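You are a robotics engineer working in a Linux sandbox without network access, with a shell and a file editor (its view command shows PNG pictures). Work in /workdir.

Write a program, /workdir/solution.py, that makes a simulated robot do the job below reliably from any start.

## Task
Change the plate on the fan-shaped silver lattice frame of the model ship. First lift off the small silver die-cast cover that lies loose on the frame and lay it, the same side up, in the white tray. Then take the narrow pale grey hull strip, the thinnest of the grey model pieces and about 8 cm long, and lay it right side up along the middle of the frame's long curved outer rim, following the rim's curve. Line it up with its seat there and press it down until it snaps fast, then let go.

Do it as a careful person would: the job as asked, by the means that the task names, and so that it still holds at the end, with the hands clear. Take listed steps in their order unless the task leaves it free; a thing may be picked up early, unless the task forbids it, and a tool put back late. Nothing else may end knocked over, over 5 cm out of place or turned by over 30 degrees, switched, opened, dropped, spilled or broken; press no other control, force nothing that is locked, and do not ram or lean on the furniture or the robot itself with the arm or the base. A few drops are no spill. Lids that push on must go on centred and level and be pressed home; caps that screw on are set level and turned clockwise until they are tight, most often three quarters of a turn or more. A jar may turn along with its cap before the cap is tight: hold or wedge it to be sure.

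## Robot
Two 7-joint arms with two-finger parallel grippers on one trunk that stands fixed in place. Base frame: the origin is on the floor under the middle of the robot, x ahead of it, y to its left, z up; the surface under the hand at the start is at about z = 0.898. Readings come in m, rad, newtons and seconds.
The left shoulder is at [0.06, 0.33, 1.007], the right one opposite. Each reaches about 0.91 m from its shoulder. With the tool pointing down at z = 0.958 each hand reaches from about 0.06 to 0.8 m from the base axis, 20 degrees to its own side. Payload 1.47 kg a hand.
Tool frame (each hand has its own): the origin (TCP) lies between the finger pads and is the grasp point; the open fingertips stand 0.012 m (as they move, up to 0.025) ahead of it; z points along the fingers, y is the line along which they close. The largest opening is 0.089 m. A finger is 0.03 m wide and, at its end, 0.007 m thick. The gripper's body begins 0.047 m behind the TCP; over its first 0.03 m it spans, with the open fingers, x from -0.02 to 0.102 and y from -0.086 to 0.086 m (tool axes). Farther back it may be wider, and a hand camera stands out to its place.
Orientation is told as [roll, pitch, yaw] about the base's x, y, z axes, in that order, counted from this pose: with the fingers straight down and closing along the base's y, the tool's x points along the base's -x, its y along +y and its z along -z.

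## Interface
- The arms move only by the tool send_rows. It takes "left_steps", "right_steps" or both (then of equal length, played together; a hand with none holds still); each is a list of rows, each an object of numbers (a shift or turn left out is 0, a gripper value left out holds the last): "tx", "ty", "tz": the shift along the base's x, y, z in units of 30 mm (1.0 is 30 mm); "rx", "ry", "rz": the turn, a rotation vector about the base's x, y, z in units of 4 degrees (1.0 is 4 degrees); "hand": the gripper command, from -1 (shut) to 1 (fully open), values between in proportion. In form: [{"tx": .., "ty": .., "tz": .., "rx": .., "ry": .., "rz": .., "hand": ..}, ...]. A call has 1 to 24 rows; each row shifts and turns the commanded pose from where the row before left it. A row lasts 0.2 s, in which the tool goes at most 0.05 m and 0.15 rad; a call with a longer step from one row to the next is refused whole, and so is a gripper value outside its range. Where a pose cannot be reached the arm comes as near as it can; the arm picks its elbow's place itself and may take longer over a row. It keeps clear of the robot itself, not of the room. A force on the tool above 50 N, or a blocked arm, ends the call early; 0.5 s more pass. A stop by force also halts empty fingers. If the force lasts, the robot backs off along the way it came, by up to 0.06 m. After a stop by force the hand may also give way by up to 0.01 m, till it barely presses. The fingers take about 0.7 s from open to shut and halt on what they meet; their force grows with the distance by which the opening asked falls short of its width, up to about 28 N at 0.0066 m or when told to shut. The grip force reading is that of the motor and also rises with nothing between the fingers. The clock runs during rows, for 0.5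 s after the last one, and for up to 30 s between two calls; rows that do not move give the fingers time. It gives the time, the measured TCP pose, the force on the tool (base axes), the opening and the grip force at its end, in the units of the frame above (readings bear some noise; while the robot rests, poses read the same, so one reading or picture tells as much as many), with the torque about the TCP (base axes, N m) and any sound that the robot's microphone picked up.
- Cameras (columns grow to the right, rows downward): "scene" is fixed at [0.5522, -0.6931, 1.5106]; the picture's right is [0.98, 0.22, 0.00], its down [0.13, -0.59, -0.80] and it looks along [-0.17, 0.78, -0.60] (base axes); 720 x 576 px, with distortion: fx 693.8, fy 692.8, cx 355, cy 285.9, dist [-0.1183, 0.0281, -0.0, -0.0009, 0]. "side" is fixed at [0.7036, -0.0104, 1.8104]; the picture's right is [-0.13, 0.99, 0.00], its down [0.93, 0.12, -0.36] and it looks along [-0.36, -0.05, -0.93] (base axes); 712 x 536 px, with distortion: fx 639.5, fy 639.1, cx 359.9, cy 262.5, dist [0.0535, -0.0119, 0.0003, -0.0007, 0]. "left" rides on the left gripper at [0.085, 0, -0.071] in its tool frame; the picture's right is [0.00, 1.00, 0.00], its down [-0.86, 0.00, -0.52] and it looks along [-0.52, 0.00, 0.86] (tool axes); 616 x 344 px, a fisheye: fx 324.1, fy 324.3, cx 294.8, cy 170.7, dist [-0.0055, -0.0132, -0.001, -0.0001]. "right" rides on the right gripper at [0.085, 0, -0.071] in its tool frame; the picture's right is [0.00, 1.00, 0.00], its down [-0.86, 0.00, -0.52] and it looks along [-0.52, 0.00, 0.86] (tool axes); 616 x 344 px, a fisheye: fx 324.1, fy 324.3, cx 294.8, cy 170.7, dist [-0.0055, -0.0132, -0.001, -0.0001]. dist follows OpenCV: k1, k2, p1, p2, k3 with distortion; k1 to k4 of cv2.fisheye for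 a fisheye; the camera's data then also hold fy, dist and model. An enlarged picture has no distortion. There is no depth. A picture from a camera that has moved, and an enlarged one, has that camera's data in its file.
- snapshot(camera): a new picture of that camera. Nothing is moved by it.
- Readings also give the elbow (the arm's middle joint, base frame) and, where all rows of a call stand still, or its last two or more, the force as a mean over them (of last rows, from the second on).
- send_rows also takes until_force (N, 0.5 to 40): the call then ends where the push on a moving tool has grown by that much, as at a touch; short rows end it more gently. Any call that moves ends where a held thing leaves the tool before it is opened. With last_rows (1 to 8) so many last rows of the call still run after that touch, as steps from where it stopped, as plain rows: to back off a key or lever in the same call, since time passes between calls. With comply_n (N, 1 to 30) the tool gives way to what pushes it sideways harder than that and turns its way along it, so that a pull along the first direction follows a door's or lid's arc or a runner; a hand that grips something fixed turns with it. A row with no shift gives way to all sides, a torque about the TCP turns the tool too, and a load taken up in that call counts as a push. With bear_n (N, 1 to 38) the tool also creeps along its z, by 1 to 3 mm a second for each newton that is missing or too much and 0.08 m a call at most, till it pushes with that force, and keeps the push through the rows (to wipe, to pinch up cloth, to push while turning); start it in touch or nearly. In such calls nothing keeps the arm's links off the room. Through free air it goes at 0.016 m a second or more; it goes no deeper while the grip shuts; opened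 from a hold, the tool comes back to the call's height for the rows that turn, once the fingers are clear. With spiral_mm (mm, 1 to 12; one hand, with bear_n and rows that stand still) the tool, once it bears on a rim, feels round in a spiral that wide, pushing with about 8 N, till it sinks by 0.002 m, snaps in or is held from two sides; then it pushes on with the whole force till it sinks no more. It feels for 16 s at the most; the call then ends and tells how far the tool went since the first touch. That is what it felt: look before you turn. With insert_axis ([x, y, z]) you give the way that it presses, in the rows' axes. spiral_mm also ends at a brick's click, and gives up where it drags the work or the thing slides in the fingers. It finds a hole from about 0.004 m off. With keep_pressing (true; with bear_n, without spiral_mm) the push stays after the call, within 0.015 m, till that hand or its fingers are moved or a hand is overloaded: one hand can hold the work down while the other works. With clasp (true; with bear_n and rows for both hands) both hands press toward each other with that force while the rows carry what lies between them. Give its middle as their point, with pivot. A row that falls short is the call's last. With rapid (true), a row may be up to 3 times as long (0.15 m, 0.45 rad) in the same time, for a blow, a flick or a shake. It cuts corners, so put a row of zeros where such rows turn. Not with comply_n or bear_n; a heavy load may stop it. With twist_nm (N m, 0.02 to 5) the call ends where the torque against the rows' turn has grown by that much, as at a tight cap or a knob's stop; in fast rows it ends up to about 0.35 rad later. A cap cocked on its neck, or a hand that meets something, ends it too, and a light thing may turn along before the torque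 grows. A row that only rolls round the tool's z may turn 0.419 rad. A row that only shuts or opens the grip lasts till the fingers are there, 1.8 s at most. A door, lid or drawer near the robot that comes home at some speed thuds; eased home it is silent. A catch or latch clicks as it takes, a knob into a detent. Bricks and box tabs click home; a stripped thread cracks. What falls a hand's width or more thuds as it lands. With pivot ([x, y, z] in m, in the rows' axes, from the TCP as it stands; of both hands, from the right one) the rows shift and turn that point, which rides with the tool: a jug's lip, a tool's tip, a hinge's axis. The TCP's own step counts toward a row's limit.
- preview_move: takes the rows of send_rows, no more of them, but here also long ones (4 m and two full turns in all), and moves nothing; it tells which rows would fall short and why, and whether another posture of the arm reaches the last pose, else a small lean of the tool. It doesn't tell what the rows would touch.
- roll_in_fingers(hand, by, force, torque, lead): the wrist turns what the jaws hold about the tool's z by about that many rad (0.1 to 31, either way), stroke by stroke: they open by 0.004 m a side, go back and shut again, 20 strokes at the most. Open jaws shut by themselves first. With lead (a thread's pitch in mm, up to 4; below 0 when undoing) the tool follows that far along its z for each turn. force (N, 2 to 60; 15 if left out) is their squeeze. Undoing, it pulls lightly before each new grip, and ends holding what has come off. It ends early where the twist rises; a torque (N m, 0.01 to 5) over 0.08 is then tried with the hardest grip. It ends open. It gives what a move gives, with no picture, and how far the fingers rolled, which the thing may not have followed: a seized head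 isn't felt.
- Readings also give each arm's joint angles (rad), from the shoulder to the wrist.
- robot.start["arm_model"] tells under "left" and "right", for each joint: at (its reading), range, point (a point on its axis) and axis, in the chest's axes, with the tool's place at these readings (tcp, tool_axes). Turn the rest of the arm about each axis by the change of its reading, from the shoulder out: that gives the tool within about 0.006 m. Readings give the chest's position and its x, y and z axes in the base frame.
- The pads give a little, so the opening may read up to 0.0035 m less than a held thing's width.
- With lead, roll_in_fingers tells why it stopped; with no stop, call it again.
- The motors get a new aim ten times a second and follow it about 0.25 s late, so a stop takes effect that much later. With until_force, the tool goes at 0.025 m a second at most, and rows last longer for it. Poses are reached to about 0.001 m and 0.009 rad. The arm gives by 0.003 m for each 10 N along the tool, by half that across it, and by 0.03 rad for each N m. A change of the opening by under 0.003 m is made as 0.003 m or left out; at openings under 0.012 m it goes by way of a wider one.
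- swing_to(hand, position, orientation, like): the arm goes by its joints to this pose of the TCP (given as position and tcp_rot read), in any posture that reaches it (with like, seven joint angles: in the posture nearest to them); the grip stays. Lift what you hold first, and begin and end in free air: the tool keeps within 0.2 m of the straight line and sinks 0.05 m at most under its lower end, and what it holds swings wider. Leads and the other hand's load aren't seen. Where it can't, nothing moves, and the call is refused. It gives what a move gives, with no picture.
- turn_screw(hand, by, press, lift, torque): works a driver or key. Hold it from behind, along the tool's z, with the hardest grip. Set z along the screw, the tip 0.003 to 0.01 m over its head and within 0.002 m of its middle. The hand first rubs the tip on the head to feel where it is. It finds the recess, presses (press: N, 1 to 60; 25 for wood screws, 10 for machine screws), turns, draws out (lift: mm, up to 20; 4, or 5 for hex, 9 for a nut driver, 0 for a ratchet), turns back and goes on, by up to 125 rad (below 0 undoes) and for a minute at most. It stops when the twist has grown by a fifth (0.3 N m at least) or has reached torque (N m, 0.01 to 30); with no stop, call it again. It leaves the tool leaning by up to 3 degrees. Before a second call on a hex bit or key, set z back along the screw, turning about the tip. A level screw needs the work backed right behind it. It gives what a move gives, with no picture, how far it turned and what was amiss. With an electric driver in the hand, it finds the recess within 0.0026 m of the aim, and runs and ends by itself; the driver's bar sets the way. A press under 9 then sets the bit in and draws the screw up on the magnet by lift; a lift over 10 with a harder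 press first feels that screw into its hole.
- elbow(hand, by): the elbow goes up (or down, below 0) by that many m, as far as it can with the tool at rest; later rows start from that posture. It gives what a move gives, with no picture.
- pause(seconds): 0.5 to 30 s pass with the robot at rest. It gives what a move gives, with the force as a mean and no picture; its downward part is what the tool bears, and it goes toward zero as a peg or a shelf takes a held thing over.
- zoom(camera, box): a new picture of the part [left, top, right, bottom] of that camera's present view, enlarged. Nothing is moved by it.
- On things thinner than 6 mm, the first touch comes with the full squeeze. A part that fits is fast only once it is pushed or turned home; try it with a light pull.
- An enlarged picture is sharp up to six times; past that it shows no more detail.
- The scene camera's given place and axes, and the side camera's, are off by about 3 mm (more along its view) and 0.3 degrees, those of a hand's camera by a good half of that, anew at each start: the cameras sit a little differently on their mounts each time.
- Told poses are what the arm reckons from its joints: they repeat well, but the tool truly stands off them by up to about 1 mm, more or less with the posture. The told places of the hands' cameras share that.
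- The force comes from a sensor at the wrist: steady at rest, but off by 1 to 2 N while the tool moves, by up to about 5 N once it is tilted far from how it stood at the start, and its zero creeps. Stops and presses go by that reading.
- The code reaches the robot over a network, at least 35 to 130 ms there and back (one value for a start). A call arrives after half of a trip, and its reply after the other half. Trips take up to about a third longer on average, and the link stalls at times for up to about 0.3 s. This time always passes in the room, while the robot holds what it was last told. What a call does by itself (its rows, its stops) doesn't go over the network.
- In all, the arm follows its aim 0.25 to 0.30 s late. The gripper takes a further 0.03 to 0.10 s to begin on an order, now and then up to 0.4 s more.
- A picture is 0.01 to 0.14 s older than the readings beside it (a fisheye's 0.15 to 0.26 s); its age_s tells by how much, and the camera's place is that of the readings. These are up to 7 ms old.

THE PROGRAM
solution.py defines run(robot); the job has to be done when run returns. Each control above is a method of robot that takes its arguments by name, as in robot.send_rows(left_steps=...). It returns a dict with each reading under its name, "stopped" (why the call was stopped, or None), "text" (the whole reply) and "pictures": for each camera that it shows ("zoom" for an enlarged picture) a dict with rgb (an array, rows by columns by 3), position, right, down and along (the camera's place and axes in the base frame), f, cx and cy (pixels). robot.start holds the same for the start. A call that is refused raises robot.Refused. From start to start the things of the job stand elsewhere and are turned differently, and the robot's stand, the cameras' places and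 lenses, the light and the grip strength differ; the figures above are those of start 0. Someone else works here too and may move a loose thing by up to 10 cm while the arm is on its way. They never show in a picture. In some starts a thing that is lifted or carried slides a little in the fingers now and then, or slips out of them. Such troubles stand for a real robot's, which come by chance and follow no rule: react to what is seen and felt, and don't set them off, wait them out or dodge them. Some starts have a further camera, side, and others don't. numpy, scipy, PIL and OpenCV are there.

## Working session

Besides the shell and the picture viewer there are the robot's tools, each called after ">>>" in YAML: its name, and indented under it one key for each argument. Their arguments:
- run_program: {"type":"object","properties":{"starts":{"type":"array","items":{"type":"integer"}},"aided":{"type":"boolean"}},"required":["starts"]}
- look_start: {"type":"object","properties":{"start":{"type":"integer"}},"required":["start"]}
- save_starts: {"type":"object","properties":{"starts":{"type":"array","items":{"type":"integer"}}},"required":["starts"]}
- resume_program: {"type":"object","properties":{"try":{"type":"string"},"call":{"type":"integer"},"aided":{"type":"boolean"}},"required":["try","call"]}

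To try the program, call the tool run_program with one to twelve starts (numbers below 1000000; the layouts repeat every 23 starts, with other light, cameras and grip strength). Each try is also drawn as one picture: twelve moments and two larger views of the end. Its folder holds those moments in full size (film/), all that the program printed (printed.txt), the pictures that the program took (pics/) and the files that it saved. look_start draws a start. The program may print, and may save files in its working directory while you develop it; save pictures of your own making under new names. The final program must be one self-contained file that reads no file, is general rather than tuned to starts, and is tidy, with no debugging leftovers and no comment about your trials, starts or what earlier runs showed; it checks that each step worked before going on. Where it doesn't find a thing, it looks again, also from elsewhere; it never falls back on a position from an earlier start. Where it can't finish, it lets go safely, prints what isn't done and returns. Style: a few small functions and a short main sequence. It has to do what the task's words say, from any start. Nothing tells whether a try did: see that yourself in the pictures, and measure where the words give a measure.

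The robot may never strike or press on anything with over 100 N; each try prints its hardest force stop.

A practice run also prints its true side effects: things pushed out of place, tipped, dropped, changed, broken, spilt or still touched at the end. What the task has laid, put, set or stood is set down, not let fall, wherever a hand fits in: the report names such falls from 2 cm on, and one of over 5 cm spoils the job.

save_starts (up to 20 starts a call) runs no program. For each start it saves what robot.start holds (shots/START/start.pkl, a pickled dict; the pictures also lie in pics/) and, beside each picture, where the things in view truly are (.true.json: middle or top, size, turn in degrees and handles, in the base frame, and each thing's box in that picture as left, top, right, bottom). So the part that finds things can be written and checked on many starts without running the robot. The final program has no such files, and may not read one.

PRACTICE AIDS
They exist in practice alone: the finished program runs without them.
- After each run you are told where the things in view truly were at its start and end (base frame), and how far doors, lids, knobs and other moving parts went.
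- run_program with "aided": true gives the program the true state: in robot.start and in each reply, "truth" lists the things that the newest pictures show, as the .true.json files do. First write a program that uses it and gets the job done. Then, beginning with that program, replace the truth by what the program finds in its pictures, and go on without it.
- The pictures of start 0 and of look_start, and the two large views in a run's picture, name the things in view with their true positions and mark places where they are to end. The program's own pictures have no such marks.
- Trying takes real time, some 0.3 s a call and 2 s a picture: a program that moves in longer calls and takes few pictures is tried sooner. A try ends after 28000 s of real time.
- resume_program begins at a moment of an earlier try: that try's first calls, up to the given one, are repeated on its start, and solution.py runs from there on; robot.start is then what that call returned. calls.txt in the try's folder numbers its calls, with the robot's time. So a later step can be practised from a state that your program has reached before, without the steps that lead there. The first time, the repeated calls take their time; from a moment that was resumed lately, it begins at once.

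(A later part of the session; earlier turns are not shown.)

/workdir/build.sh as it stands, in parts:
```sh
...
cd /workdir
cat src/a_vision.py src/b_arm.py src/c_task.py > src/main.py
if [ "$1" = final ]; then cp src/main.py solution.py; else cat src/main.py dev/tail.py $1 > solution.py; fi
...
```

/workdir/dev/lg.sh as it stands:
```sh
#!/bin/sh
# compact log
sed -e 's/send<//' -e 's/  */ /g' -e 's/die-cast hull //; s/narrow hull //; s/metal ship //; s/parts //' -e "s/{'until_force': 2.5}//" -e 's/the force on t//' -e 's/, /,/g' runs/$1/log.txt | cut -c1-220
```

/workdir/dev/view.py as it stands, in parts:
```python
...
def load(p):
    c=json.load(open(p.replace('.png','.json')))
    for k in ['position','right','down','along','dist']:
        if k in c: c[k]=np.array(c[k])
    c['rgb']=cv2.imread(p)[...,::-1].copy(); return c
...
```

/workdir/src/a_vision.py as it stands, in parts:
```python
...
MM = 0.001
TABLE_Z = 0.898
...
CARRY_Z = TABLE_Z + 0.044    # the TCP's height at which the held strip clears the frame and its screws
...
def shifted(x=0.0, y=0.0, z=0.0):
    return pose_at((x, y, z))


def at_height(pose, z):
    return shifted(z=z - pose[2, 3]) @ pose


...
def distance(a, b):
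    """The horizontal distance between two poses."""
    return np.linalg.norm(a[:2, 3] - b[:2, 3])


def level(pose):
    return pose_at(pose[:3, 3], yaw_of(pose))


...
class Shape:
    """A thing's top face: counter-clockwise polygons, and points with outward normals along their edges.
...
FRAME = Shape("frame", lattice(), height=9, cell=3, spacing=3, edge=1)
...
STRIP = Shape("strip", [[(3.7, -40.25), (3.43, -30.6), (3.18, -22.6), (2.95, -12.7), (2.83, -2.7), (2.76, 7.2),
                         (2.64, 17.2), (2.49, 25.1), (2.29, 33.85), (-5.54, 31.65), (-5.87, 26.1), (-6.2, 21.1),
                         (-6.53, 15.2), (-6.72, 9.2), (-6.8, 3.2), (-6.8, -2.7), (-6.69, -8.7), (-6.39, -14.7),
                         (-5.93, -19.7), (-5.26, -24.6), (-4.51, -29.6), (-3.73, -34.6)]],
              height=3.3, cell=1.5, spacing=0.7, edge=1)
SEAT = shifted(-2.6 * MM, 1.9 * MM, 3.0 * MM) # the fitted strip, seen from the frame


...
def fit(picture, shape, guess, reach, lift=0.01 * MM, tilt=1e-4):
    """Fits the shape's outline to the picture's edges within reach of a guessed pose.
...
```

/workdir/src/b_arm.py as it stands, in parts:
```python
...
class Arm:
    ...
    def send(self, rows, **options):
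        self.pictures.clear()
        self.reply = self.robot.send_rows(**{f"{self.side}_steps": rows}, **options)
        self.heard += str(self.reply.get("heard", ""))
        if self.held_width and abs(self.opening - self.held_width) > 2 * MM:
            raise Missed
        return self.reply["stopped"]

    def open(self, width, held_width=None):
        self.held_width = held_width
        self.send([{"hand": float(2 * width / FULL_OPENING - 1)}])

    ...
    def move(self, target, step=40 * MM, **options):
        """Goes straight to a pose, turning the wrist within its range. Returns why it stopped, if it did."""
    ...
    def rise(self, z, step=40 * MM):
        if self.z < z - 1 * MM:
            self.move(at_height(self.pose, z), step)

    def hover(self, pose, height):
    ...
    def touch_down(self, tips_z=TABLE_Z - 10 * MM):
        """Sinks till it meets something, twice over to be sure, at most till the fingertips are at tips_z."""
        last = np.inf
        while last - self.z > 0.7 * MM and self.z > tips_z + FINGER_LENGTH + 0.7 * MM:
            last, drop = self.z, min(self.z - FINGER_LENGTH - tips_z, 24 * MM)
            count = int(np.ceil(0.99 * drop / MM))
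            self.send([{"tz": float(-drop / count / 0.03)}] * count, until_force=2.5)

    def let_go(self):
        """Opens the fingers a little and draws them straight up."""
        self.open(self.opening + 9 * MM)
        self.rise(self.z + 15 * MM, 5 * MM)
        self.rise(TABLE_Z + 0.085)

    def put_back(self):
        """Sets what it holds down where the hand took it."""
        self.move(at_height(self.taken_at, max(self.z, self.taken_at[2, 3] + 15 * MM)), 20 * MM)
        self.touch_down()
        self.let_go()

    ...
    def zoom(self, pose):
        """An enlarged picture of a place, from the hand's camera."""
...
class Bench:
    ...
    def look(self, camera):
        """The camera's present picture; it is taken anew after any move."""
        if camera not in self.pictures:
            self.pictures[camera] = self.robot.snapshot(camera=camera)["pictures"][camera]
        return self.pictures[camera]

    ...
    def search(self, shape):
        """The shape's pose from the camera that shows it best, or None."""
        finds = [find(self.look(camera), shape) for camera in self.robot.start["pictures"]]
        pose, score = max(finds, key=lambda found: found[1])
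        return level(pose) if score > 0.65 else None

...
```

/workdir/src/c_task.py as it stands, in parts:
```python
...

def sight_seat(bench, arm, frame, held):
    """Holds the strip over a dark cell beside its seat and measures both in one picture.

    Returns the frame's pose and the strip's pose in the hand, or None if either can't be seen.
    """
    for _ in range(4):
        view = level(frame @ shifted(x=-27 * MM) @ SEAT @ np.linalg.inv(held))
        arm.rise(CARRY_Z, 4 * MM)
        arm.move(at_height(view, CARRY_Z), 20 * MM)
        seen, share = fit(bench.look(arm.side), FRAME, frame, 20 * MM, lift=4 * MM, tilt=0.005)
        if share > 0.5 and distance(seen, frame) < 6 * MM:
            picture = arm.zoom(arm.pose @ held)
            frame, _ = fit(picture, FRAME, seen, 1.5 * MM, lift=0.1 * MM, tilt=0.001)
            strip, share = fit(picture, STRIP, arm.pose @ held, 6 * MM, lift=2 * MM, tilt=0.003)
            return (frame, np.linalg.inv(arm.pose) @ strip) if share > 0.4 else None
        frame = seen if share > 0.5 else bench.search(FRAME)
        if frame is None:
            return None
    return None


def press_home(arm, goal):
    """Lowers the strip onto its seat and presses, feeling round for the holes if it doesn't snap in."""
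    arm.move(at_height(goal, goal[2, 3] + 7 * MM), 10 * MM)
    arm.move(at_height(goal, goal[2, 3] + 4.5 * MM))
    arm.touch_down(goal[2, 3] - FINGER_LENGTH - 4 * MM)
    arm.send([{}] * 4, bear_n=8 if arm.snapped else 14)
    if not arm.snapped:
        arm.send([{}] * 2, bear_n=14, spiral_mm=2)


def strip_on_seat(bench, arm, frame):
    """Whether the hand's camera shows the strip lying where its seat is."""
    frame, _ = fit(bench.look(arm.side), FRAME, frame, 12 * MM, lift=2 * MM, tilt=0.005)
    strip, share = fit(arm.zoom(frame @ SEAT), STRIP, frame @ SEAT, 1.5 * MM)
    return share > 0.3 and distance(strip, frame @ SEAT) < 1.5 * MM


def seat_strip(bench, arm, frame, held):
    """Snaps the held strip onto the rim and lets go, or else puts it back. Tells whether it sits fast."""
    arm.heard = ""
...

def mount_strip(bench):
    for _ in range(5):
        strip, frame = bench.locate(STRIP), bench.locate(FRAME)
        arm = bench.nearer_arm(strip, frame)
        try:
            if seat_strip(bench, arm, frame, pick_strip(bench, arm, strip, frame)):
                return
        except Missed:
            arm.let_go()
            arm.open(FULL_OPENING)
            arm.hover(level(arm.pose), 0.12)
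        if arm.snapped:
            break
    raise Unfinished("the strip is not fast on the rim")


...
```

```bash
cd /workdir && dev/lg.sh 025_start4 | grep -B7 -A5 "left the tool" | cut -c1-200; for r in 016_start6 016_start7; do dev/lg.sh $r | grep -B3 -A1 "left the tool" | cut -c1-170; done; cat dev/x_drop.py
```

```text
 TRUE strip ([0.482,-0.158,0.909],-88.0,1)
288 390.5 R _lift n=2 p=[481.4,-156.3,941.4] rot=[0.3,0.1,-86.9] F=[-0.3,-0.2,-2.0] op=9.7 g=16 {'heard': 'snap'}
 TRUE frame ([0.396,-0.156,0.908],-89.0,3)
 TRUE strip ([0.482,-0.157,0.918],-88.0,3)
289 394.9 R move n=19 p=[389.8,200.7,942.2] rot=[-0.1,-0.2,-95.1] F=[-0.6,-2.0,-0.9] op=9.4 g=15 
 TRUE frame ([0.304,0.206,0.906],-94.0,4)
 TRUE strip ([0.389,0.199,0.918],-94.0,5)
290 395.9 R touch_down n=24  p=[390.2,200.6,939.4] rot=[-0.2,-0.1,-94.8] F=[-0.4,-0.3,0.6] op=6.2 g=0 STOP the held thing left the tool; the commanded pose is now the measured one 
 TRUE frame ([0.302,0.207,0.903],-94.0,0)
 TRUE strip ([0.388,0.199,0.909],-93.0,0)
MISSED
 TRUE cover ([0.501,-0.101,0.912],-92.0,0)
 10 20.7 R move n=4 p=[500.0,-95.4,953.6] rot=[0.1,-0.2,-89.7] F=[0.0,-0.3,-0.7] op=24.8 g=27 
 TRUE cover ([0.501,-0.101,0.932],-92.0,0)
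 11 22.5 R move n=9 p=[611.6,-63.2,953.2] rot=[0.3,0.0,-90.2] F=[0.1,0.0,-0.1] op=0.0 g=21 STOP the held thing left the tool; the commanded pose is now the measured one 
 TRUE cover ([0.573,-0.08,0.908],-92.0,28)
 8 18.0 R move n=1 p=[320.3,-147.7,933.6] rot=[0.4,0.0,-90.2] F=[0.0,0.6,0.0] op=44.0 g=0 
 9 19.2 R open n=1 p=[320.4,-147.7,933.6] rot=[0.3,0.0,-90.2] F=[0.0,0.5,0.2] op=24.8 g=28 
 TRUE cover ([0.321,-0.151,0.912],-92.0,0)
 10 20.8 R move n=4 p=[320.1,-148.2,953.5] rot=[0.4,0.0,-90.2] F=[-0.1,0.2,0.1] op=0.0 g=22 STOP the held thing left the tool; the commanded pose is now the measured one 
 TRUE cover ([0.317,-0.153,0.912],-97.0,0)
--
 TRUE cover ([0.318,-0.153,0.912],-99.0,0)
 29 48.2 R move n=4 p=[318.3,-150.0,953.3] rot=[-0.2,-0.1,-97.6] F=[0.4,0.1,-0.6] op=24.8 g=27 
 TRUE cover ([0.318,-0.153,0.932],-99.0,0)
 30 51.2 R move n=16 p=[536.9,-111.4,952.7] rot=[-0.3,-0.1,-92.3] F=[0.0,0.1,-0.4] op=0.0 g=20 STOP the held thing left the tool; the commanded pose is now the measured o
 TRUE cover ([0.489,-0.12,0.903],-112.0,0)


# ======================================================== experiment: drop the cover
import json as _json
def _truth(r,name):
    for t in r.get('truth',[]):
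        if t['name']==name and 'centre' in t: return t
def _run(robot):
    bench=Bench(robot); arm=bench.arms[1]; bench.arms[0].park()
    T=lambda n:[t for t in robot.start['truth'] if t['name']==n][0]
    frame=np.array(T('metal ship frame')['centre']); tray=np.array(T('parts tray')['top'])
    rim=frame[0]+0.091; wall=tray[0]-0.058
    c=T('die-cast hull cover'); rec=[]
    def pick(c):
        for k in range(3):
            yaw=min((np.radians(c['yaw'])+i*np.pi for i in (-1,0,1)),key=lambda y:abs(y+0.9))
            arm.open(40*MM); arm.rise(0.965)
            g=pose_at((*c['centre'][:2],c['centre'][2]+0.010+FINGER_LENGTH+4*MM),yaw)
            arm.move(at_height(g,0.975)); arm.move(g,10*MM)
            arm.touch_down(TABLE_Z-5*MM); z=arm.z; arm.rise(arm.z+2.5*MM); arm.open(0)
            op=arm.opening
            arm.rise(max(OVER_WALLS_Z,arm.z+0.02),6*MM)
            c=_truth(arm.reply,'die-cast hull cover') or c
            print('PICK touch %.1f op %.1f -> %.1f'%(z*1000,op*1000,arm.opening*1000),c['centre'],c['yaw'],c['tilt'])
            if arm.opening>0.005: return c
        return None
    rng=np.random.default_rng(int(frame[0]*1e4))
    drops=[(rim+d,frame[1]+rng.uniform(-0.01,0.04)) for d in (-0.03,-0.01,0.008,0.03)]+[(wall+d,tray[1]+rng.uniform(-0.03,0.01)) for d in (-0.035,-0.012,-0.003,0.008,0.03)]
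    for x,y in drops:
        c=pick(c)
        if c is None: break
        if c['tilt']>3:
            arm.move(pose_at((tray[0],tray[1],arm.z),-np.pi/2)); arm.touch_down(TABLE_Z); arm.let_go()
            r=robot.snapshot(camera='right'); c=_truth(r,'die-cast hull cover'); print('RESET',c['centre'],c['yaw'],c['tilt'])
            c=pick(c)
            if c is None: break
        arm.move(pose_at((x,y,OVER_WALLS_Z),rng.uniform(-0.2,0.4))); arm.open(34*MM); arm.rise(1.0); arm.open(FULL_OPENING)
        arm.move(pose_at((x-0.02,y+0.02,1.04),-np.pi/2))
        r=robot.snapshot(camera='right'); c=_truth(r,'die-cast hull cover')
        print('DROP rim%+.0f wall%+.0f'%((x-rim)*1000,(x-wall)*1000),c['centre'],c['yaw'],c['tilt'],c['foot_top_z'])
        arm.zoom(pose_at(c['centre']))
        rec.append(c)
    _json.dump(rec,open('drops.json','w'))
```

```bash
cd /workdir && python3 - <<'E'
s=open('src/a_vision.py').read()
s=s.replace('''SEAT = shifted(-2.6 * MM, 1.9 * MM, 3.0 * MM) # the fitted strip, seen from the frame
''','''HOLES = Shape("seat", [[(1.7 * np.cos(a), y - 1.7 * np.sin(a)) for a in np.radians(range(0, 360, 15))]
                       for y in (-15, 15)], height=11, cell=0.3, spacing=1, edge=0.4)
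SEAT = shifted(-2.5 * MM, 1.9 * MM, 1.5 * MM)       # from the frame to the middle between the holes for the pegs
''')
open('src/a_vision.py','w').write(s)
s=open('src/b_arm.py').read()
s=s.replace('''        if self.z < z - 1 * MM:
            self.move(at_height(self.pose, z), step)
''','''        """Goes straight up to this height; after a press, the first move only takes the load off."""
        for _ in range(3):
            if self.z < z - 1.5 * MM:
                self.move(at_height(self.pose, z), step)
''')
s=s.replace('''    def let_go(self):''','''    def load(self):
        """The weight that hangs on the resting hand."""
        self.send([{}] * 4)
        return -self.reply[f"{self.side}_mean force"][2]

    def let_go(self):''')
open('src/b_arm.py','w').write(s)
s=open('src/c_task.py').read()
a=s.index('def sight_seat'); b=s.index('def mount_strip')
s=s[:a]+'''def sight_seat(bench, arm, frame, held):
    """Holds the strip over a dark cell beside its seat, and measures it and the seat's holes in one picture.

    Returns the frame's pose and the hand's pose that puts the pegs over the holes, or None twice.
    """
    arm.rise(CARRY_Z, 4 * MM)
    for _ in range(4):
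        view = level(frame @ shifted(x=-31 * MM) @ SEAT @ np.linalg.inv(held))
        arm.move(at_height(view, CARRY_Z), 20 * MM)
        seen, share = fit(bench.look(arm.side), FRAME, frame, 20 * MM, lift=4 * MM, tilt=0.005)
        if share > 0.5 and distance(seen, frame) < 6 * MM:
            picture = arm.zoom(arm.pose @ held)
            holes, holes_share = fit(picture, HOLES, level(seen) @ SEAT, 2 * MM, lift=2 * MM)
            over_holes = arm.z - arm.taken_at[2, 3] + STRIP.height - HOLES.height
            strip, strip_share = fit(picture, STRIP, at_height(arm.pose @ held, holes[2, 3] + over_holes), 6 * MM)
            if holes_share > 0.6 and strip_share > 0.4:
                return seen, level(holes @ np.linalg.inv(strip) @ arm.pose)
        frame = seen if share > 0.5 else bench.search(FRAME)
        if frame is None:
            break
    return None, None


def press_home(arm, goal):
    """Sets the pegs into their holes and presses ever harder, giving way sideways. Tells whether they took."""
    above = at_height(goal, arm.taken_at[2, 3] + HOLES.height + 4 * MM)
    arm.move(above, 10 * MM)
    free_load = arm.load()
    arm.touch_down(TABLE_Z + 5 * MM)
    for force in (7, 9, 11, 13, 15, 17, 19):
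        arm.send([{}] * 3, bear_n=force, comply_n=1)
        if arm.snapped:
            return True
    arm.rise(above[2, 3], 2 * MM)
    frame_hangs_on = arm.load() - free_load > 1.2 or arm.snapped
    if frame_hangs_on:
        arm.touch_down()
    return frame_hangs_on


def strip_on_seat(bench, arm, frame):
    """Whether the hand's camera shows the strip lying where its seat is."""
    frame, _ = fit(bench.look(arm.side), FRAME, frame, 12 * MM, lift=2 * MM, tilt=0.005)
    seat = frame @ SEAT @ shifted(z=1.5 * MM)
    strip, share = fit(arm.zoom(seat), STRIP, seat, 2 * MM)
    return share > 0.3 and distance(strip, seat) < 3 * MM


def seat_strip(bench, arm, frame, held):
    """Snaps the held strip onto the rim and lets go, or else puts it back. Tells whether it sits fast."""
    arm.heard = ""
    frame, goal = sight_seat(bench, arm, frame, held)
    if goal is not None and press_home(arm, goal):
        arm.let_go()
        return strip_on_seat(bench, arm, frame)
    arm.rise(CARRY_Z, 4 * MM)
    arm.put_back()
    return False


'''+s[b:]
open('src/c_task.py','w').write(s)
E
./build.sh
cat > dev/sum.sh <<'E'
#!/bin/sh
# one block per start: the seating and anything unusual
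for d in runs/$1_start*; do r=$(basename $d); echo "== $r"; dev/lg.sh $r | grep -E "fit seat|bear_n|Not done|left the tool|Error|force on the tool above|blocked" | sed -e "s/rot=\[[^]]*\] //; s/; the commanded pose is now the measured one//; s/,'comply_n': 1//; s/press_home n=3//" | cut -c1-150; dev/lg.sh $r | grep -E "fit strip" | tail -2; done
E
chmod +x dev/sum.sh
```

```text
685 solution.py
```

>>> run_program:
  starts: [1,0,2,3,5,10]
  aided: true

```text
start 1: the program ran to its end; ended at 172 s after 128 calls; force stops 0; side effects: none; picture: runs/027_start1/film.png
truly, at the start (base frame, m): die-cast hull cover middle [0.513, -0.051, 0.912], turned -90.0 degrees; parts tray top [0.72, 0.0, 0.903], turned -90.0 degrees; metal ship frame middle [0.482, -0.05, 0.903], turned -90.0 degrees; narrow hull strip middle [0.449, 0.198, 0.899], turned -90.0 degrees; starboard frame screw middle [0.401, -0.094, 0.913], turned to -0.0 degrees (shut 0.0, open 3240.0); phone middle [0.695, 0.293, 0.906], turned -96.0 degrees; tweezers middle [0.696, 0.13, 0.905], turned -21.0 degrees; tweezers leg middle [0.691, 0.138, 0.905], turned to -0.0 degrees (shut 0.0, open 5.0); strip of black tape middle [0.649, -0.161, 0.9], turned -90.0 degrees; cable clip middle [0.657, 0.405, 0.906], turned -62.0 degrees; remote number 9 key middle [0.751, 0.21, 0.917], slid to -0.0 (shut 0.0, open 0.001); remote number 8 key middle [0.754, 0.22, 0.917], slid to -0.0 (shut 0.0, open 0.001); remote number 7 key middle [0.757, 0.231, 0.917], slid to -0.0 (shut 0.0, open 0.001); remote number 6 key middle [0.761, 0.207, 0.917], slid to -0.0 (shut 0.0, open 0.001); remote number 5 key middle [0.764, 0.217, 0.917], slid to -0.0 (shut 0.0, open 0.001); remote number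 4 key middle [0.767, 0.227, 0.917], slid to -0.0 (shut 0.0, open 0.001)
truly, at the end (base frame, m): die-cast hull cover middle [0.71, 0.001, 0.909], turned -92.0 degrees; parts tray top [0.72, 0.0, 0.903], turned -90.0 degrees; metal ship frame middle [0.481, -0.049, 0.903], turned -90.0 degrees; bridge deck middle [0.448, 0.713, 0.907], turned -90.0 degrees; model holder stand middle [0.66, -0.442, 0.93], turned -90.0 degrees; pipette middle [0.643, 0.508, 0.905], turned 8.0 degrees; black pigment tub middle [0.634, -0.589, 0.922], turned -90.0 degrees; white charging plug middle [0.627, 0.569, 0.9], turned 180.0 degrees; cable clip middle [0.657, 0.405, 0.906], turned -62.0 degrees; work light key middle [0.673, 0.543, 0.936], slid to -0.0 (shut 0.0, open 0.001); mixing cup middle [0.681, 0.49, 0.92], turned -50.0 degrees; starboard frame screw middle [0.401, -0.094, 0.913], turned to 0.0 degrees (shut 0.0, open 3240.0); hand drill grip middle [0.697, -0.441, 0.914], turned -86.0 degrees
truly, parts that move: starboard frame screw turns from 0 (shut) to 3240 (open) degrees: -0 at the start, -0 to -0 on the way, 0 at the end; tweezers leg turns from 0 (shut) to 5 (open) degrees: -0 at the start, -0 to -0 on the way, -0 at the end; remote number 9 key slides from 0 (shut) to 1 (open) mm: -0 at the start, -0 to -0 on the way, -0 at the end; remote number 8 key slides from 0 (shut) to 1 (open) mm: -0 at the start, -0 to -0 on the way, -0 at the end; remote number 7 key slides from 0 (shut) to 1 (open) mm: -0 at the start, -0 to -0 on the way, -0 at the end; remote number 6 key slides from 0 (shut) to 1 (open) mm: -0 at the start, -0 to -0 on the way, -0 at the end; remote number 5 key slides from 0 (shut) to 1 (open) mm: -0 at the start, -0 to -0 on the way, -0 at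 the end; remote number 4 key slides from 0 (shut) to 1 (open) mm: -0 at the start, -0 to -0 on the way, -0 at the end
slips 3

start 0: the program ran to its end; ended at 110 s after 71 calls; force stops 0; side effects: none; picture: runs/027_start0/film.png
truly, at the start (base frame, m): die-cast hull cover middle [0.451, -0.101, 0.912], turned -90.0 degrees; parts tray top [0.62, -0.05, 0.903], turned -90.0 degrees; metal ship frame middle [0.42, -0.1, 0.903], turned -90.0 degrees; narrow hull strip middle [0.349, 0.148, 0.899], turned -90.0 degrees; port frame screw middle [0.339, -0.056, 0.913], turned to -0.0 degrees (shut 0.0, open 3240.0); starboard frame screw middle [0.339, -0.144, 0.913], turned to -0.0 degrees (shut 0.0, open 3240.0); tweezers middle [0.596, 0.08, 0.905], turned -21.0 degrees; tweezers leg middle [0.591, 0.088, 0.905], turned to -0.0 degrees (shut 0.0, open 5.0); phone middle [0.595, 0.243, 0.906], turned -96.0 degrees; remote number 9 key middle [0.651, 0.16, 0.917], slid to -0.0 (shut 0.0, open 0.001); remote number 8 key middle [0.654, 0.17, 0.917], slid to -0.0 (shut 0.0, open 0.001); strip of black tape middle [0.549, -0.211, 0.9], turned -90.0 degrees; remote number 6 key middle [0.661, 0.157, 0.917], slid to -0.0 (shut 0.0, open 0.001); remote number 7 key middle [0.657, 0.181, 0.917], slid to -0.0 (shut 0.0, open 0.001); measuring cup middle [0.664, 0.11, 0.916], turned -90.0 degrees; remote number 5 key middle [0.664, 0.167, 0.917], slid to -0.0 (shut 0.0, open 0.001)
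truly, at the end (base frame, m): die-cast hull cover middle [0.621, -0.048, 0.909], turned 90.0 degrees; parts tray top [0.62, -0.05, 0.903], turned -90.0 degrees; metal ship frame middle [0.416, -0.101, 0.903], turned -90.0 degrees; model holder stand middle [0.56, -0.492, 0.93], turned -90.0 degrees; pipette middle [0.543, 0.458, 0.905], turned 8.0 degrees; work light key middle [0.573, 0.493, 0.936], slid to -0.0 (shut 0.0, open 0.001); bridge deck middle [0.348, 0.663, 0.907], turned -90.0 degrees; white charging plug middle [0.527, 0.519, 0.9], turned 180.0 degrees; mixing cup middle [0.581, 0.44, 0.92], turned -50.0 degrees; cable clip middle [0.557, 0.355, 0.906], turned -62.0 degrees; pocket work light middle [0.593, 0.488, 0.915], turned -90.0 degrees; hand drill grip middle [0.597, -0.491, 0.914], turned -86.0 degrees; black pigment tub middle [0.534, -0.639, 0.922], turned -90.0 degrees; lamp remote key middle [0.613, 0.393, 0.922], slid to -0.0 (shut 0.0, open 0.001); pink sanding stick middle [0.601, -0.435, 0.902], turned -28.0 degrees; window insert middle [0.599, -0.402, 0.901], turned -19.0 degrees
truly, parts that move: port frame screw turns from 0 (shut) to 3240 (open) degrees: -0 at the start, -0 to -0 on the way, 0 at the end; starboard frame screw turns from 0 (shut) to 3240 (open) degrees: -0 at the start, -0 to -0 on the way, 0 at the end; tweezers leg turns from 0 (shut) to 5 (open) degrees: -0 at the start, -0 to -0 on the way, -0 at the end; remote number 9 key slides from 0 (shut) to 1 (open) mm: -0 at the start, -0 to -0 on the way, -0 at the end; remote number 8 key slides from 0 (shut) to 1 (open) mm: -0 at the start, -0 to -0 on the way, -0 at the end; remote number 6 key slides from 0 (shut) to 1 (open) mm: -0 at the start, -0 to -0 on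 the way, -0 at the end; remote number 7 key slides from 0 (shut) to 1 (open) mm: -0 at the start, -0 to -0 on the way, -0 at the end; remote number 5 key slides from 0 (shut) to 1 (open) mm: -0 at the start, -0 to -0 on the way, -0 at the end
slips 0

start 2: the program ran to its end; ended at 117 s after 78 calls; force stops 0; side effects: none; picture: runs/027_start2/film.png
truly, at the start (base frame, m): die-cast hull cover middle [0.421, -0.193, 0.912], turned -90.0 degrees; parts tray top [0.67, -0.05, 0.903], turned -90.0 degrees; metal ship frame middle [0.39, -0.192, 0.903], turned -90.0 degrees; narrow hull strip middle [0.399, 0.148, 0.899], turned -90.0 degrees; starboard frame screw middle [0.309, -0.236, 0.913], turned to -0.0 degrees (shut 0.0, open 3240.0); port frame screw middle [0.309, -0.148, 0.913], turned to -0.0 degrees (shut 0.0, open 3240.0); tweezers middle [0.646, 0.08, 0.905], turned -21.0 degrees; tweezers leg middle [0.641, 0.088, 0.905], turned to -0.0 degrees (shut 0.0, open 5.0); phone middle [0.645, 0.243, 0.906], turned -96.0 degrees; parts tray middle [0.67, -0.05, 0.91], turned -90.0 degrees; remote number 9 key middle [0.701, 0.16, 0.917], slid to -0.0 (shut 0.0, open 0.001); measuring cup middle [0.714, 0.11, 0.916], turned -90.0 degrees; remote number 8 key middle [0.704, 0.17, 0.917], slid to -0.0 (shut 0.0, open 0.001); remote number 6 key middle [0.711, 0.157, 0.917], slid to -0.0 (shut 0.0, open 0.001); remote number 7 key middle [0.707, 0.181, 0.917], slid to -0.0 (shut 0.0, open 0.001); remote number 5 key middle [0.714, 0.167, 0.917], slid to -0.0 (shut 0.0, open 0.001)
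truly, at the end (base frame, m): die-cast hull cover middle [0.665, -0.046, 0.909], turned -91.0 degrees; parts tray top [0.67, -0.05, 0.903], turned -90.0 degrees; metal ship frame middle [0.387, -0.193, 0.903], turned -90.0 degrees; bridge deck middle [0.398, 0.663, 0.907], turned -90.0 degrees; model holder stand middle [0.61, -0.492, 0.93], turned -90.0 degrees; pipette middle [0.593, 0.458, 0.905], turned 8.0 degrees; white charging plug middle [0.577, 0.519, 0.9], turned 180.0 degrees; work light key middle [0.623, 0.493, 0.936], slid to -0.0 (shut 0.0, open 0.001); mixing cup middle [0.631, 0.44, 0.92], turned -50.0 degrees; narrow hull strip middle [0.473, -0.195, 0.909], turned -90.0 degrees; cable clip middle [0.607, 0.355, 0.906], turned -62.0 degrees; port frame screw middle [0.307, -0.148, 0.913], turned to 0.0 degrees (shut 0.0, open 3240.0); black pigment tub middle [0.584, -0.639, 0.922], turned -90.0 degrees; pocket work light middle [0.643, 0.488, 0.915], turned -90.0 degrees; hand drill grip middle [0.647, -0.491, 0.914], turned -86.0 degrees; work light dimmer key middle [0.667, 0.493, 0.936], slid to -0.0 (shut 0.0, open 0.001)
truly, parts that move: starboard frame screw turns from 0 (shut) to 3240 (open) degrees: -0 at the start, -0 to -0 on the way, 0 at the end; port frame screw turns from 0 (shut) to 3240 (open) degrees: -0 at the start, -0 to -0 on the way, 0 at the end; tweezers leg turns from 0 (shut) to 5 (open) degrees: -0 at the start, -0 to -0 on the way, -0 at the end; remote number 9 key slides from 0 (shut) to 1 (open) mm: -0 at the start, -0 to -0 on the way, -0 at the end; remote number 8 key slides from 0 (shut) to 1 (open) mm: -0 at the start, -0 to -0 on the way, -0 at the end; remote number 6 key slides from 0 (shut) to 1 (open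) mm: -0 at the start, -0 to -0 on the way, -0 at the end; remote number 7 key slides from 0 (shut) to 1 (open) mm: -0 at the start, -0 to -0 on the way, -0 at the end; remote number 5 key slides from 0 (shut) to 1 (open) mm: -0 at the start, -0 to -0 on the way, -0 at the end
slips 0

start 3: the program ran to its end; ended at 144 s after 98 calls; force stops 0; side effects: none; picture: runs/027_start3/film.png
truly, at the start (base frame, m): die-cast hull cover middle [0.511, -0.101, 0.912], turned -90.0 degrees; parts tray top [0.72, -0.05, 0.903], turned -90.0 degrees; metal ship frame middle [0.48, -0.1, 0.903], turned -90.0 degrees; narrow hull strip middle [0.449, 0.148, 0.899], turned -90.0 degrees; strip of black tape middle [0.649, -0.211, 0.9], turned -90.0 degrees; nipper handle middle [0.711, -0.227, 0.904], turned to -0.0 degrees (shut 0.0, open 16.0); parts tray middle [0.72, -0.05, 0.91], turned -90.0 degrees; tweezers middle [0.696, 0.08, 0.905], turned -21.0 degrees; tweezers leg middle [0.691, 0.088, 0.905], turned to -0.0 degrees (shut 0.0, open 5.0)
truly, at the end (base frame, m): die-cast hull cover middle [0.723, -0.061, 0.909], turned 90.0 degrees; parts tray top [0.72, -0.05, 0.903], turned -90.0 degrees; metal ship frame middle [0.479, -0.1, 0.903], turned -90.0 degrees; bridge deck middle [0.448, 0.663, 0.907], turned -90.0 degrees; model holder stand middle [0.66, -0.492, 0.93], turned -90.0 degrees; pipette middle [0.643, 0.458, 0.905], turned 8.0 degrees; white charging plug middle [0.627, 0.519, 0.9], turned 180.0 degrees; work light key middle [0.673, 0.493, 0.936], slid to -0.0 (shut 0.0, open 0.001); cable clip middle [0.657, 0.355, 0.906], turned -62.0 degrees; mixing cup middle [0.681, 0.44, 0.92], turned -50.0 degrees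; black pigment tub middle [0.634, -0.639, 0.922], turned -90.0 degrees; water bottle cap middle [0.45, 0.86, 1.051], turned -90.0 degrees; pocket work light middle [0.693, 0.488, 0.915], turned -90.0 degrees; hand drill grip middle [0.697, -0.491, 0.914], turned -86.0 degrees
truly, parts that move: nipper handle turns from 0 (shut) to 16 (open) degrees: -0 at the start, -0 to -0 on the way, -0 at the end; tweezers leg turns from 0 (shut) to 5 (open) degrees: -0 at the start, -0 to -0 on the way, -0 at the end; work light key slides from 0 (shut) to 1 (open) mm: -0 at the start, -0 to -0 on the way, -0 at the end; remote number 9 key slides from 0 (shut) to 1 (open) mm: -0 at the start, -0 to -0 on the way, -0 at the end; port frame screw turns from 0 (shut) to 3240 (open) degrees: -0 at the start, -0 to -0 on the way, 0 at the end; starboard frame screw turns from 0 (shut) to 3240 (open) degrees: -0 at the start, -0 to -0 on the way, 0 at the end; torch button slides from 0 (shut) to 2 (open) mm: -0 at the start, -0 to -0 on the way, -0 at the end; remote number 8 key slides from 0 (shut) to 1 (open) mm: -0 at the start, -0 to -0 on the way, -0 at the end
slips 1

start 5: the program ran to its end; ended at 122 s after 80 calls; force stops 0; side effects: none; picture: runs/027_start5/film.png
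truly, at the start (base frame, m): die-cast hull cover middle [0.496, -0.051, 0.912], turned -90.0 degrees; parts tray top [0.67, 0.0, 0.903], turned -90.0 degrees; metal ship frame middle [0.465, -0.05, 0.903], turned -90.0 degrees; narrow hull strip middle [0.399, 0.198, 0.899], turned -90.0 degrees; strip of black tape middle [0.599, -0.161, 0.9], turned -90.0 degrees; tweezers middle [0.646, 0.13, 0.905], turned -21.0 degrees; tweezers leg middle [0.641, 0.138, 0.905], turned to -0.0 degrees (shut 0.0, open 5.0); nipper handle middle [0.661, -0.177, 0.904], turned to -0.0 degrees (shut 0.0, open 16.0); phone middle [0.645, 0.293, 0.906], turned -96.0 degrees; computer mouse middle [0.661, -0.287, 0.918], turned -78.0 degrees; parts tray middle [0.67, 0.0, 0.91], turned -90.0 degrees
truly, at the end (base frame, m): die-cast hull cover middle [0.67, 0.001, 0.909], turned 89.0 degrees; parts tray top [0.67, 0.0, 0.903], turned -90.0 degrees; metal ship frame middle [0.463, -0.049, 0.903], turned -89.0 degrees; model holder stand middle [0.61, -0.442, 0.93], turned -90.0 degrees; pipette middle [0.593, 0.508, 0.905], turned 8.0 degrees; bridge deck middle [0.398, 0.713, 0.907], turned -90.0 degrees; black pigment tub middle [0.584, -0.589, 0.922], turned -90.0 degrees; cable clip middle [0.607, 0.405, 0.906], turned -62.0 degrees; white charging plug middle [0.577, 0.569, 0.9], turned 180.0 degrees; work light key middle [0.623, 0.543, 0.936], slid to -0.0 (shut 0.0, open 0.001); mixing cup middle [0.631, 0.49, 0.92], turned -50.0 degrees; hand drill grip middle [0.647, -0.441, 0.914], turned -86.0 degrees; pocket work light middle [0.643, 0.538, 0.915], turned -90.0 degrees; lamp remote key middle [0.663, 0.443, 0.922], slid to -0.0 (shut 0.0, open 0.001); work light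 dimmer key middle [0.667, 0.543, 0.936], slid to -0.0 (shut 0.0, open 0.001); lamp remote middle [0.664, 0.439, 0.91], turned -99.0 degrees
truly, parts that move: tweezers leg turns from 0 (shut) to 5 (open) degrees: -0 at the start, -0 to -0 on the way, -0 at the end; nipper handle turns from 0 (shut) to 16 (open) degrees: -0 at the start, -0 to -0 on the way, -0 at the end; work light key slides from 0 (shut) to 1 (open) mm: -0 at the start, -0 to -0 on the way, -0 at the end; lamp remote key slides from 0 (shut) to 1 (open) mm: -0 at the start, -0 to -0 on the way, -0 at the end; work light dimmer key slides from 0 (shut) to 1 (open) mm: -0 at the start, -0 to -0 on the way, -0 at the end; remote number 9 key slides from 0 (shut) to 1 (open) mm: -0 at the start, -0 to -0 on the way, -0 at the end; port frame screw turns from 0 (shut) to 3240 (open) degrees: -0 at the start, -0 to -0 on the way, 0 at the end; starboard frame screw turns from 0 (shut) to 3240 (open) degrees: -0 at the start, -0 to -0 on the way, 0 at the end
slips 0

start 10: the program ran to its end; ended at 125 s after 79 calls; force stops 0; side effects: none; picture: runs/027_start10/film.png
truly, at the start (base frame, m): die-cast hull cover middle [0.458, -0.051, 0.912], turned -90.0 degrees; parts tray top [0.67, 0.0, 0.903], turned -90.0 degrees; metal ship frame middle [0.427, -0.05, 0.903], turned -90.0 degrees; narrow hull strip middle [0.399, 0.198, 0.899], turned -90.0 degrees; strip of black tape middle [0.599, -0.161, 0.9], turned -90.0 degrees; tweezers middle [0.646, 0.13, 0.905], turned -21.0 degrees; tweezers leg middle [0.641, 0.138, 0.905], turned to -0.0 degrees (shut 0.0, open 5.0); nipper handle middle [0.661, -0.177, 0.904], turned to -0.0 degrees (shut 0.0, open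 16.0); phone middle [0.645, 0.293, 0.906], turned -96.0 degrees; parts tray middle [0.67, 0.0, 0.91], turned -90.0 degrees; computer mouse middle [0.661, -0.287, 0.918], turned -78.0 degrees; remote number 9 key middle [0.701, 0.211, 0.917], slid to -0.0 (shut 0.0, open 0.001); cable clip middle [0.607, 0.405, 0.906], turned -62.0 degrees; remote number 8 key middle [0.704, 0.221, 0.917], slid to -0.0 (shut 0.0, open 0.001); remote number 7 key middle [0.707, 0.231, 0.917], slid to -0.0 (shut 0.0, open 0.001); sprue nippers middle [0.707, -0.18, 0.904], turned -106.0 degrees
truly, at the end (base frame, m): die-cast hull cover middle [0.667, 0.002, 0.909], turned -92.0 degrees; parts tray top [0.67, 0.0, 0.903], turned -90.0 degrees; metal ship frame middle [0.424, -0.047, 0.903], turned -89.0 degrees; model holder stand middle [0.61, -0.442, 0.93], turned -90.0 degrees; pipette middle [0.593, 0.508, 0.905], turned 8.0 degrees; bridge deck middle [0.398, 0.713, 0.907], turned -90.0 degrees; black pigment tub middle [0.584, -0.589, 0.922], turned -90.0 degrees; cable clip middle [0.607, 0.405, 0.906], turned -62.0 degrees; white charging plug middle [0.576, 0.569, 0.9], turned 180.0 degrees; work light key middle [0.623, 0.543, 0.936], slid to -0.0 (shut 0.0, open 0.001); mixing cup middle [0.631, 0.491, 0.92], turned -50.0 degrees; hand drill grip middle [0.647, -0.441, 0.914], turned -86.0 degrees; pocket work light middle [0.643, 0.538, 0.915], turned -90.0 degrees; lamp remote key middle [0.663, 0.444, 0.922], slid to -0.0 (shut 0.0, open 0.001); work light dimmer key middle [0.667, 0.544, 0.936], slid to -0.0 (shut 0.0, open 0.001); pink sanding stick middle [0.651, -0.385, 0.902], turned -28.0 degrees
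truly, parts that move: tweezers leg turns from 0 (shut) to 5 (open) degrees: -0 at the start, -0 to -0 on the way, -0 at the end; nipper handle turns from 0 (shut) to 16 (open) degrees: -0 at the start, -0 to -0 on the way, -0 at the end; remote number 9 key slides from 0 (shut) to 1 (open) mm: -0 at the start, -0 to -0 on the way, -0 at the end; remote number 8 key slides from 0 (shut) to 1 (open) mm: -0 at the start, -0 to -0 on the way, -0 at the end; remote number 7 key slides from 0 (shut) to 1 (open) mm: -0 at the start, -0 to -0 on the way, -0 at the end; work light key slides from 0 (shut) to 1 (open) mm: -0 at the start, -0 to -0 on the way, -0 at the end; port frame screw turns from 0 (shut) to 3240 (open) degrees: -0 at the start, -0 to -0 on the way, 0 at the end; starboard frame screw turns from 0 (shut) to 3240 (open) degrees: -0 at the start, -0 to -0 on the way, 0 at the end
slips 0
```

```bash
cd /workdir; dev/sum.sh 027
```

```text
== 027_start0
 fit seat (508.2 -94.5 902.7 | 0.00 0.00 -0.11) -> (507.4 -92.6 902.3 | -0.00 -0.00 0.25) 1.00
 51 80.8 R  {'bear_n': 7} p=[505.6,-93.6,933.2] F=[-0.5,-0.9,6.7] op=9.5 g=18 
 52 82.1 R  {'bear_n': 9} p=[505.6,-93.6,933.2] F=[-1.6,-1.5,8.8] op=9.5 g=18 
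 53 83.4 R  {'bear_n': 11} p=[505.5,-93.6,933.2] F=[-0.9,-0.1,11.0] op=9.5 g=18 
 54 84.6 R  {'bear_n': 13} p=[505.5,-93.7,933.2] F=[-1.4,-0.5,12.7] op=9.5 g=18 
 55 85.9 R  {'bear_n': 15} p=[505.5,-93.7,933.2] F=[-0.7,-0.6,15.5] op=9.5 g=18 
 56 87.3 R  {'bear_n': 17} p=[505.5,-93.7,933.1] F=[-1.4,-1.1,17.1] op=9.5 g=18 
 57 88.6 R  {'bear_n': 19} p=[505.4,-93.7,933.1] F=[-0.5,-0.8,18.1] op=9.5 g=19 
 fit strip (476.4 -97.8 913.7 | -0.01 0.11 0.00) -> (477.0 -96.8 913.7 | -0.01 0.11 -0.89) 0.64
 fit strip (504.3 -95.1 904.4 | -0.01 0.34 -0.31) -> (504.1 -94.6 904.4 | -0.01 0.34 -0.11) 0.99
== 027_start1
 14 24.1 R move n=4 p=[511.4,-53.4,960.7] F=[-0.2,-0.2,-0.2] op=0.0 g=22 STOP the held thing left the tool 
 35 45.6 R move n=12 p=[508.6,-54.9,961.3] F=[-0.2,0.0,0.1] op=0.0 g=20 STOP the held thing left the tool 
 55 66.7 R move n=4 p=[506.1,-59.1,961.8] F=[-0.4,0.0,-0.5] op=0.0 g=21 STOP the held thing left the tool 
 fit seat (567.6 -48.4 907.7 | 0.00 0.00 -0.05) -> (567.2 -46.6 906.8 | -0.00 -0.00 0.26) 1.00
114 154.3 L  {'bear_n': 7} p=[567.2,-45.6,933.0] F=[-2.1,1.6,7.4] op=9.5 g=16 
115 155.6 L  {'bear_n': 9} p=[567.1,-45.6,933.0] F=[-0.2,0.8,8.3] op=9.5 g=16 
116 156.8 L  {'bear_n': 11} p=[567.1,-45.6,933.0] F=[-1.7,1.0,11.2] op=9.5 g=16 
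117 158.0 L  {'bear_n': 13} p=[567.0,-45.6,932.9] F=[0.5,-0.3,12.0] op=9.5 g=16 
118 159.2 L  {'bear_n': 15} p=[567.0,-45.6,932.9] F=[-0.6,0.3,15.0] op=9.5 g=16 
119 160.4 L  {'bear_n': 17} p=[567.2,-45.4,932.6] F=[-1.3,0.6,16.3] op=9.5 g=16 
120 161.7 L  {'bear_n': 19} p=[567.1,-45.4,932.1] F=[-1.1,-0.7,19.7] op=9.5 g=16 {'heard': 'snap'}
 fit strip (534.1 -52.3 919.4 | 0.18 0.10 -0.00) -> (532.5 -52.5 919.4 | 0.18 0.10 -0.66) 0.60
 fit strip (567.8 -46.1 908.2 | 0.14 0.00 0.48) -> (567.8 -45.4 908.2 | 0.14 0.00 0.01) 0.85
== 027_start10
 fit seat (515.3 -49.2 905.5 | 0.00 0.00 -0.12) -> (515.0 -47.4 904.7 | -0.00 0.00 0.28) 1.00
 60 100.5 L  {'bear_n': 7} p=[512.7,-49.3,933.5] F=[-1.4,0.5,6.7] op=9.7 g=18 
 61 101.8 L  {'bear_n': 9} p=[512.7,-49.3,933.5] F=[-1.4,1.9,9.3] op=9.7 g=18 
 62 103.1 L  {'bear_n': 11} p=[512.6,-49.3,933.5] F=[-0.6,0.7,9.7] op=9.7 g=19 
 63 104.4 L  {'bear_n': 13} p=[512.6,-49.3,933.5] F=[-1.9,1.8,12.5] op=9.7 g=18 
 64 105.7 L  {'bear_n': 15} p=[512.5,-49.2,933.4] F=[-1.3,0.8,14.7] op=9.7 g=18 
 65 107.0 L  {'bear_n': 17} p=[512.5,-49.2,933.4] F=[-2.5,1.8,17.6] op=9.7 g=18 
 66 108.3 L  {'bear_n': 19} p=[512.4,-49.1,933.3] F=[-1.5,0.3,18.3] op=9.7 g=19 
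 fit strip (487.0 -54.0 915.2 | -0.27 0.51 0.09) -> (487.6 -51.4 915.3 | -0.27 0.51 -1.13) 0.63
 fit strip (513.2 -45.5 907.2 | -0.21 0.13 0.80) -> (512.4 -44.9 907.2 | -0.21 0.13 0.68) 0.94
== 027_start2
 fit seat (477.6 -186.5 908.1 | 0.00 0.00 -0.03) -> (478.0 -188.1 907.5 | 0.00 -0.00 0.33) 1.00
 59 93.2 R  {'bear_n': 7} p=[475.9,-187.6,933.7] F=[-1.5,-0.4,8.1] op=9.7 g=19 
 60 94.4 R  {'bear_n': 9} p=[475.8,-187.6,933.7] F=[0.1,0.2,9.1] op=9.7 g=19 
 61 95.6 R  {'bear_n': 11} p=[475.8,-187.6,933.7] F=[-0.9,-0.1,11.4] op=9.7 g=19 
 62 96.8 R  {'bear_n': 13} p=[475.8,-187.6,933.7] F=[-1.9,-0.6,13.8] op=9.7 g=19 
 63 98.0 R  {'bear_n': 15} p=[475.8,-187.6,933.7] F=[-0.6,-0.1,14.9] op=9.7 g=19 
 64 99.2 R  {'bear_n': 17} p=[475.8,-187.6,933.6] F=[-1.5,-0.4,17.0] op=9.7 g=19 
 65 100.4 R  {'bear_n': 19} p=[475.7,-187.6,933.4] F=[-0.5,-0.2,18.2] op=9.7 g=20 
 fit strip (446.5 -186.0 918.5 | -0.34 0.28 -0.12) -> (447.6 -186.3 918.5 | -0.34 0.28 -0.54) 0.64
 fit strip (474.2 -187.9 909.5 | -0.04 0.37 -0.33) -> (475.3 -189.7 909.5 | -0.04 0.37 -0.13) 0.98
== 027_start3
 16 28.6 R move n=9 p=[572.0,-88.3,962.5] F=[0.0,-0.1,0.0] op=0.0 g=22 STOP the held thing left the tool 
 fit seat (564.3 -97.0 909.6 | 0.00 0.00 -0.31) -> (564.7 -98.4 910.0 | -0.00 -0.00 0.10) 1.00
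 84 127.5 R  {'bear_n': 7} p=[565.8,-98.0,933.1] F=[-1.2,0.0,7.6] op=9.6 g=19 
 85 128.7 R  {'bear_n': 9} p=[565.8,-98.0,933.1] F=[-1.9,-0.2,9.2] op=9.6 g=19 
 86 130.0 R  {'bear_n': 11} p=[565.7,-98.1,933.1] F=[0.5,0.2,9.7] op=9.6 g=19 
 87 131.2 R  {'bear_n': 13} p=[565.7,-98.1,933.0] F=[-1.1,-0.5,13.2] op=9.6 g=19 
 88 132.4 R  {'bear_n': 15} p=[565.7,-98.1,933.0] F=[-0.2,0.4,14.1] op=9.6 g=19 
 89 133.7 R  {'bear_n': 17} p=[565.7,-98.1,932.8] F=[-1.5,-0.4,17.1] op=9.6 g=19 
 90 134.9 R  {'bear_n': 19} p=[565.5,-98.1,932.0] F=[-1.4,-1.4,18.9] op=9.6 g=19 {'heard': 'snap'}
 fit strip (533.8 -96.4 921.5 | -0.20 -0.29 -0.02) -> (529.6 -95.0 921.5 | -0.20 -0.29 -0.66) 0.65
 fit strip (564.0 -96.8 911.6 | -0.09 0.27 -0.43) -> (564.7 -98.6 911.6 | -0.09 0.27 -0.16) 0.96
== 027_start5
 fit seat (555.4 -49.9 911.8 | 0.00 0.00 -0.04) -> (554.8 -48.5 910.8 | -0.00 -0.00 0.30) 1.00
 62 99.7 L  {'bear_n': 7} p=[550.7,-50.9,933.7] F=[-1.4,1.6,6.4] op=9.6 g=18 
 63 100.9 L  {'bear_n': 9} p=[550.6,-50.9,933.7] F=[-0.8,0.6,8.5] op=9.6 g=18 
 64 102.2 L  {'bear_n': 11} p=[550.6,-50.8,933.7] F=[-1.8,1.4,11.3] op=9.6 g=18 
 65 103.5 L  {'bear_n': 13} p=[550.5,-50.8,933.6] F=[0.1,0.7,12.7] op=9.6 g=19 
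 66 104.7 L  {'bear_n': 15} p=[550.5,-50.8,933.6] F=[-0.1,1.0,14.2] op=9.6 g=19 
 67 106.0 L  {'bear_n': 17} p=[550.5,-50.8,933.6] F=[-1.5,2.0,17.0] op=9.6 g=18 
 68 107.2 L  {'bear_n': 19} p=[550.4,-50.7,933.5] F=[-0.7,0.6,18.1] op=9.6 g=19 
 fit strip (523.4 -51.1 922.7 | 0.11 0.22 -0.39) -> (527.0 -48.6 922.7 | 0.11 0.22 -1.96) 0.64
 fit strip (554.3 -48.1 913.7 | -0.22 0.03 0.67) -> (553.5 -48.0 913.7 | -0.22 0.03 0.83) 0.98
```

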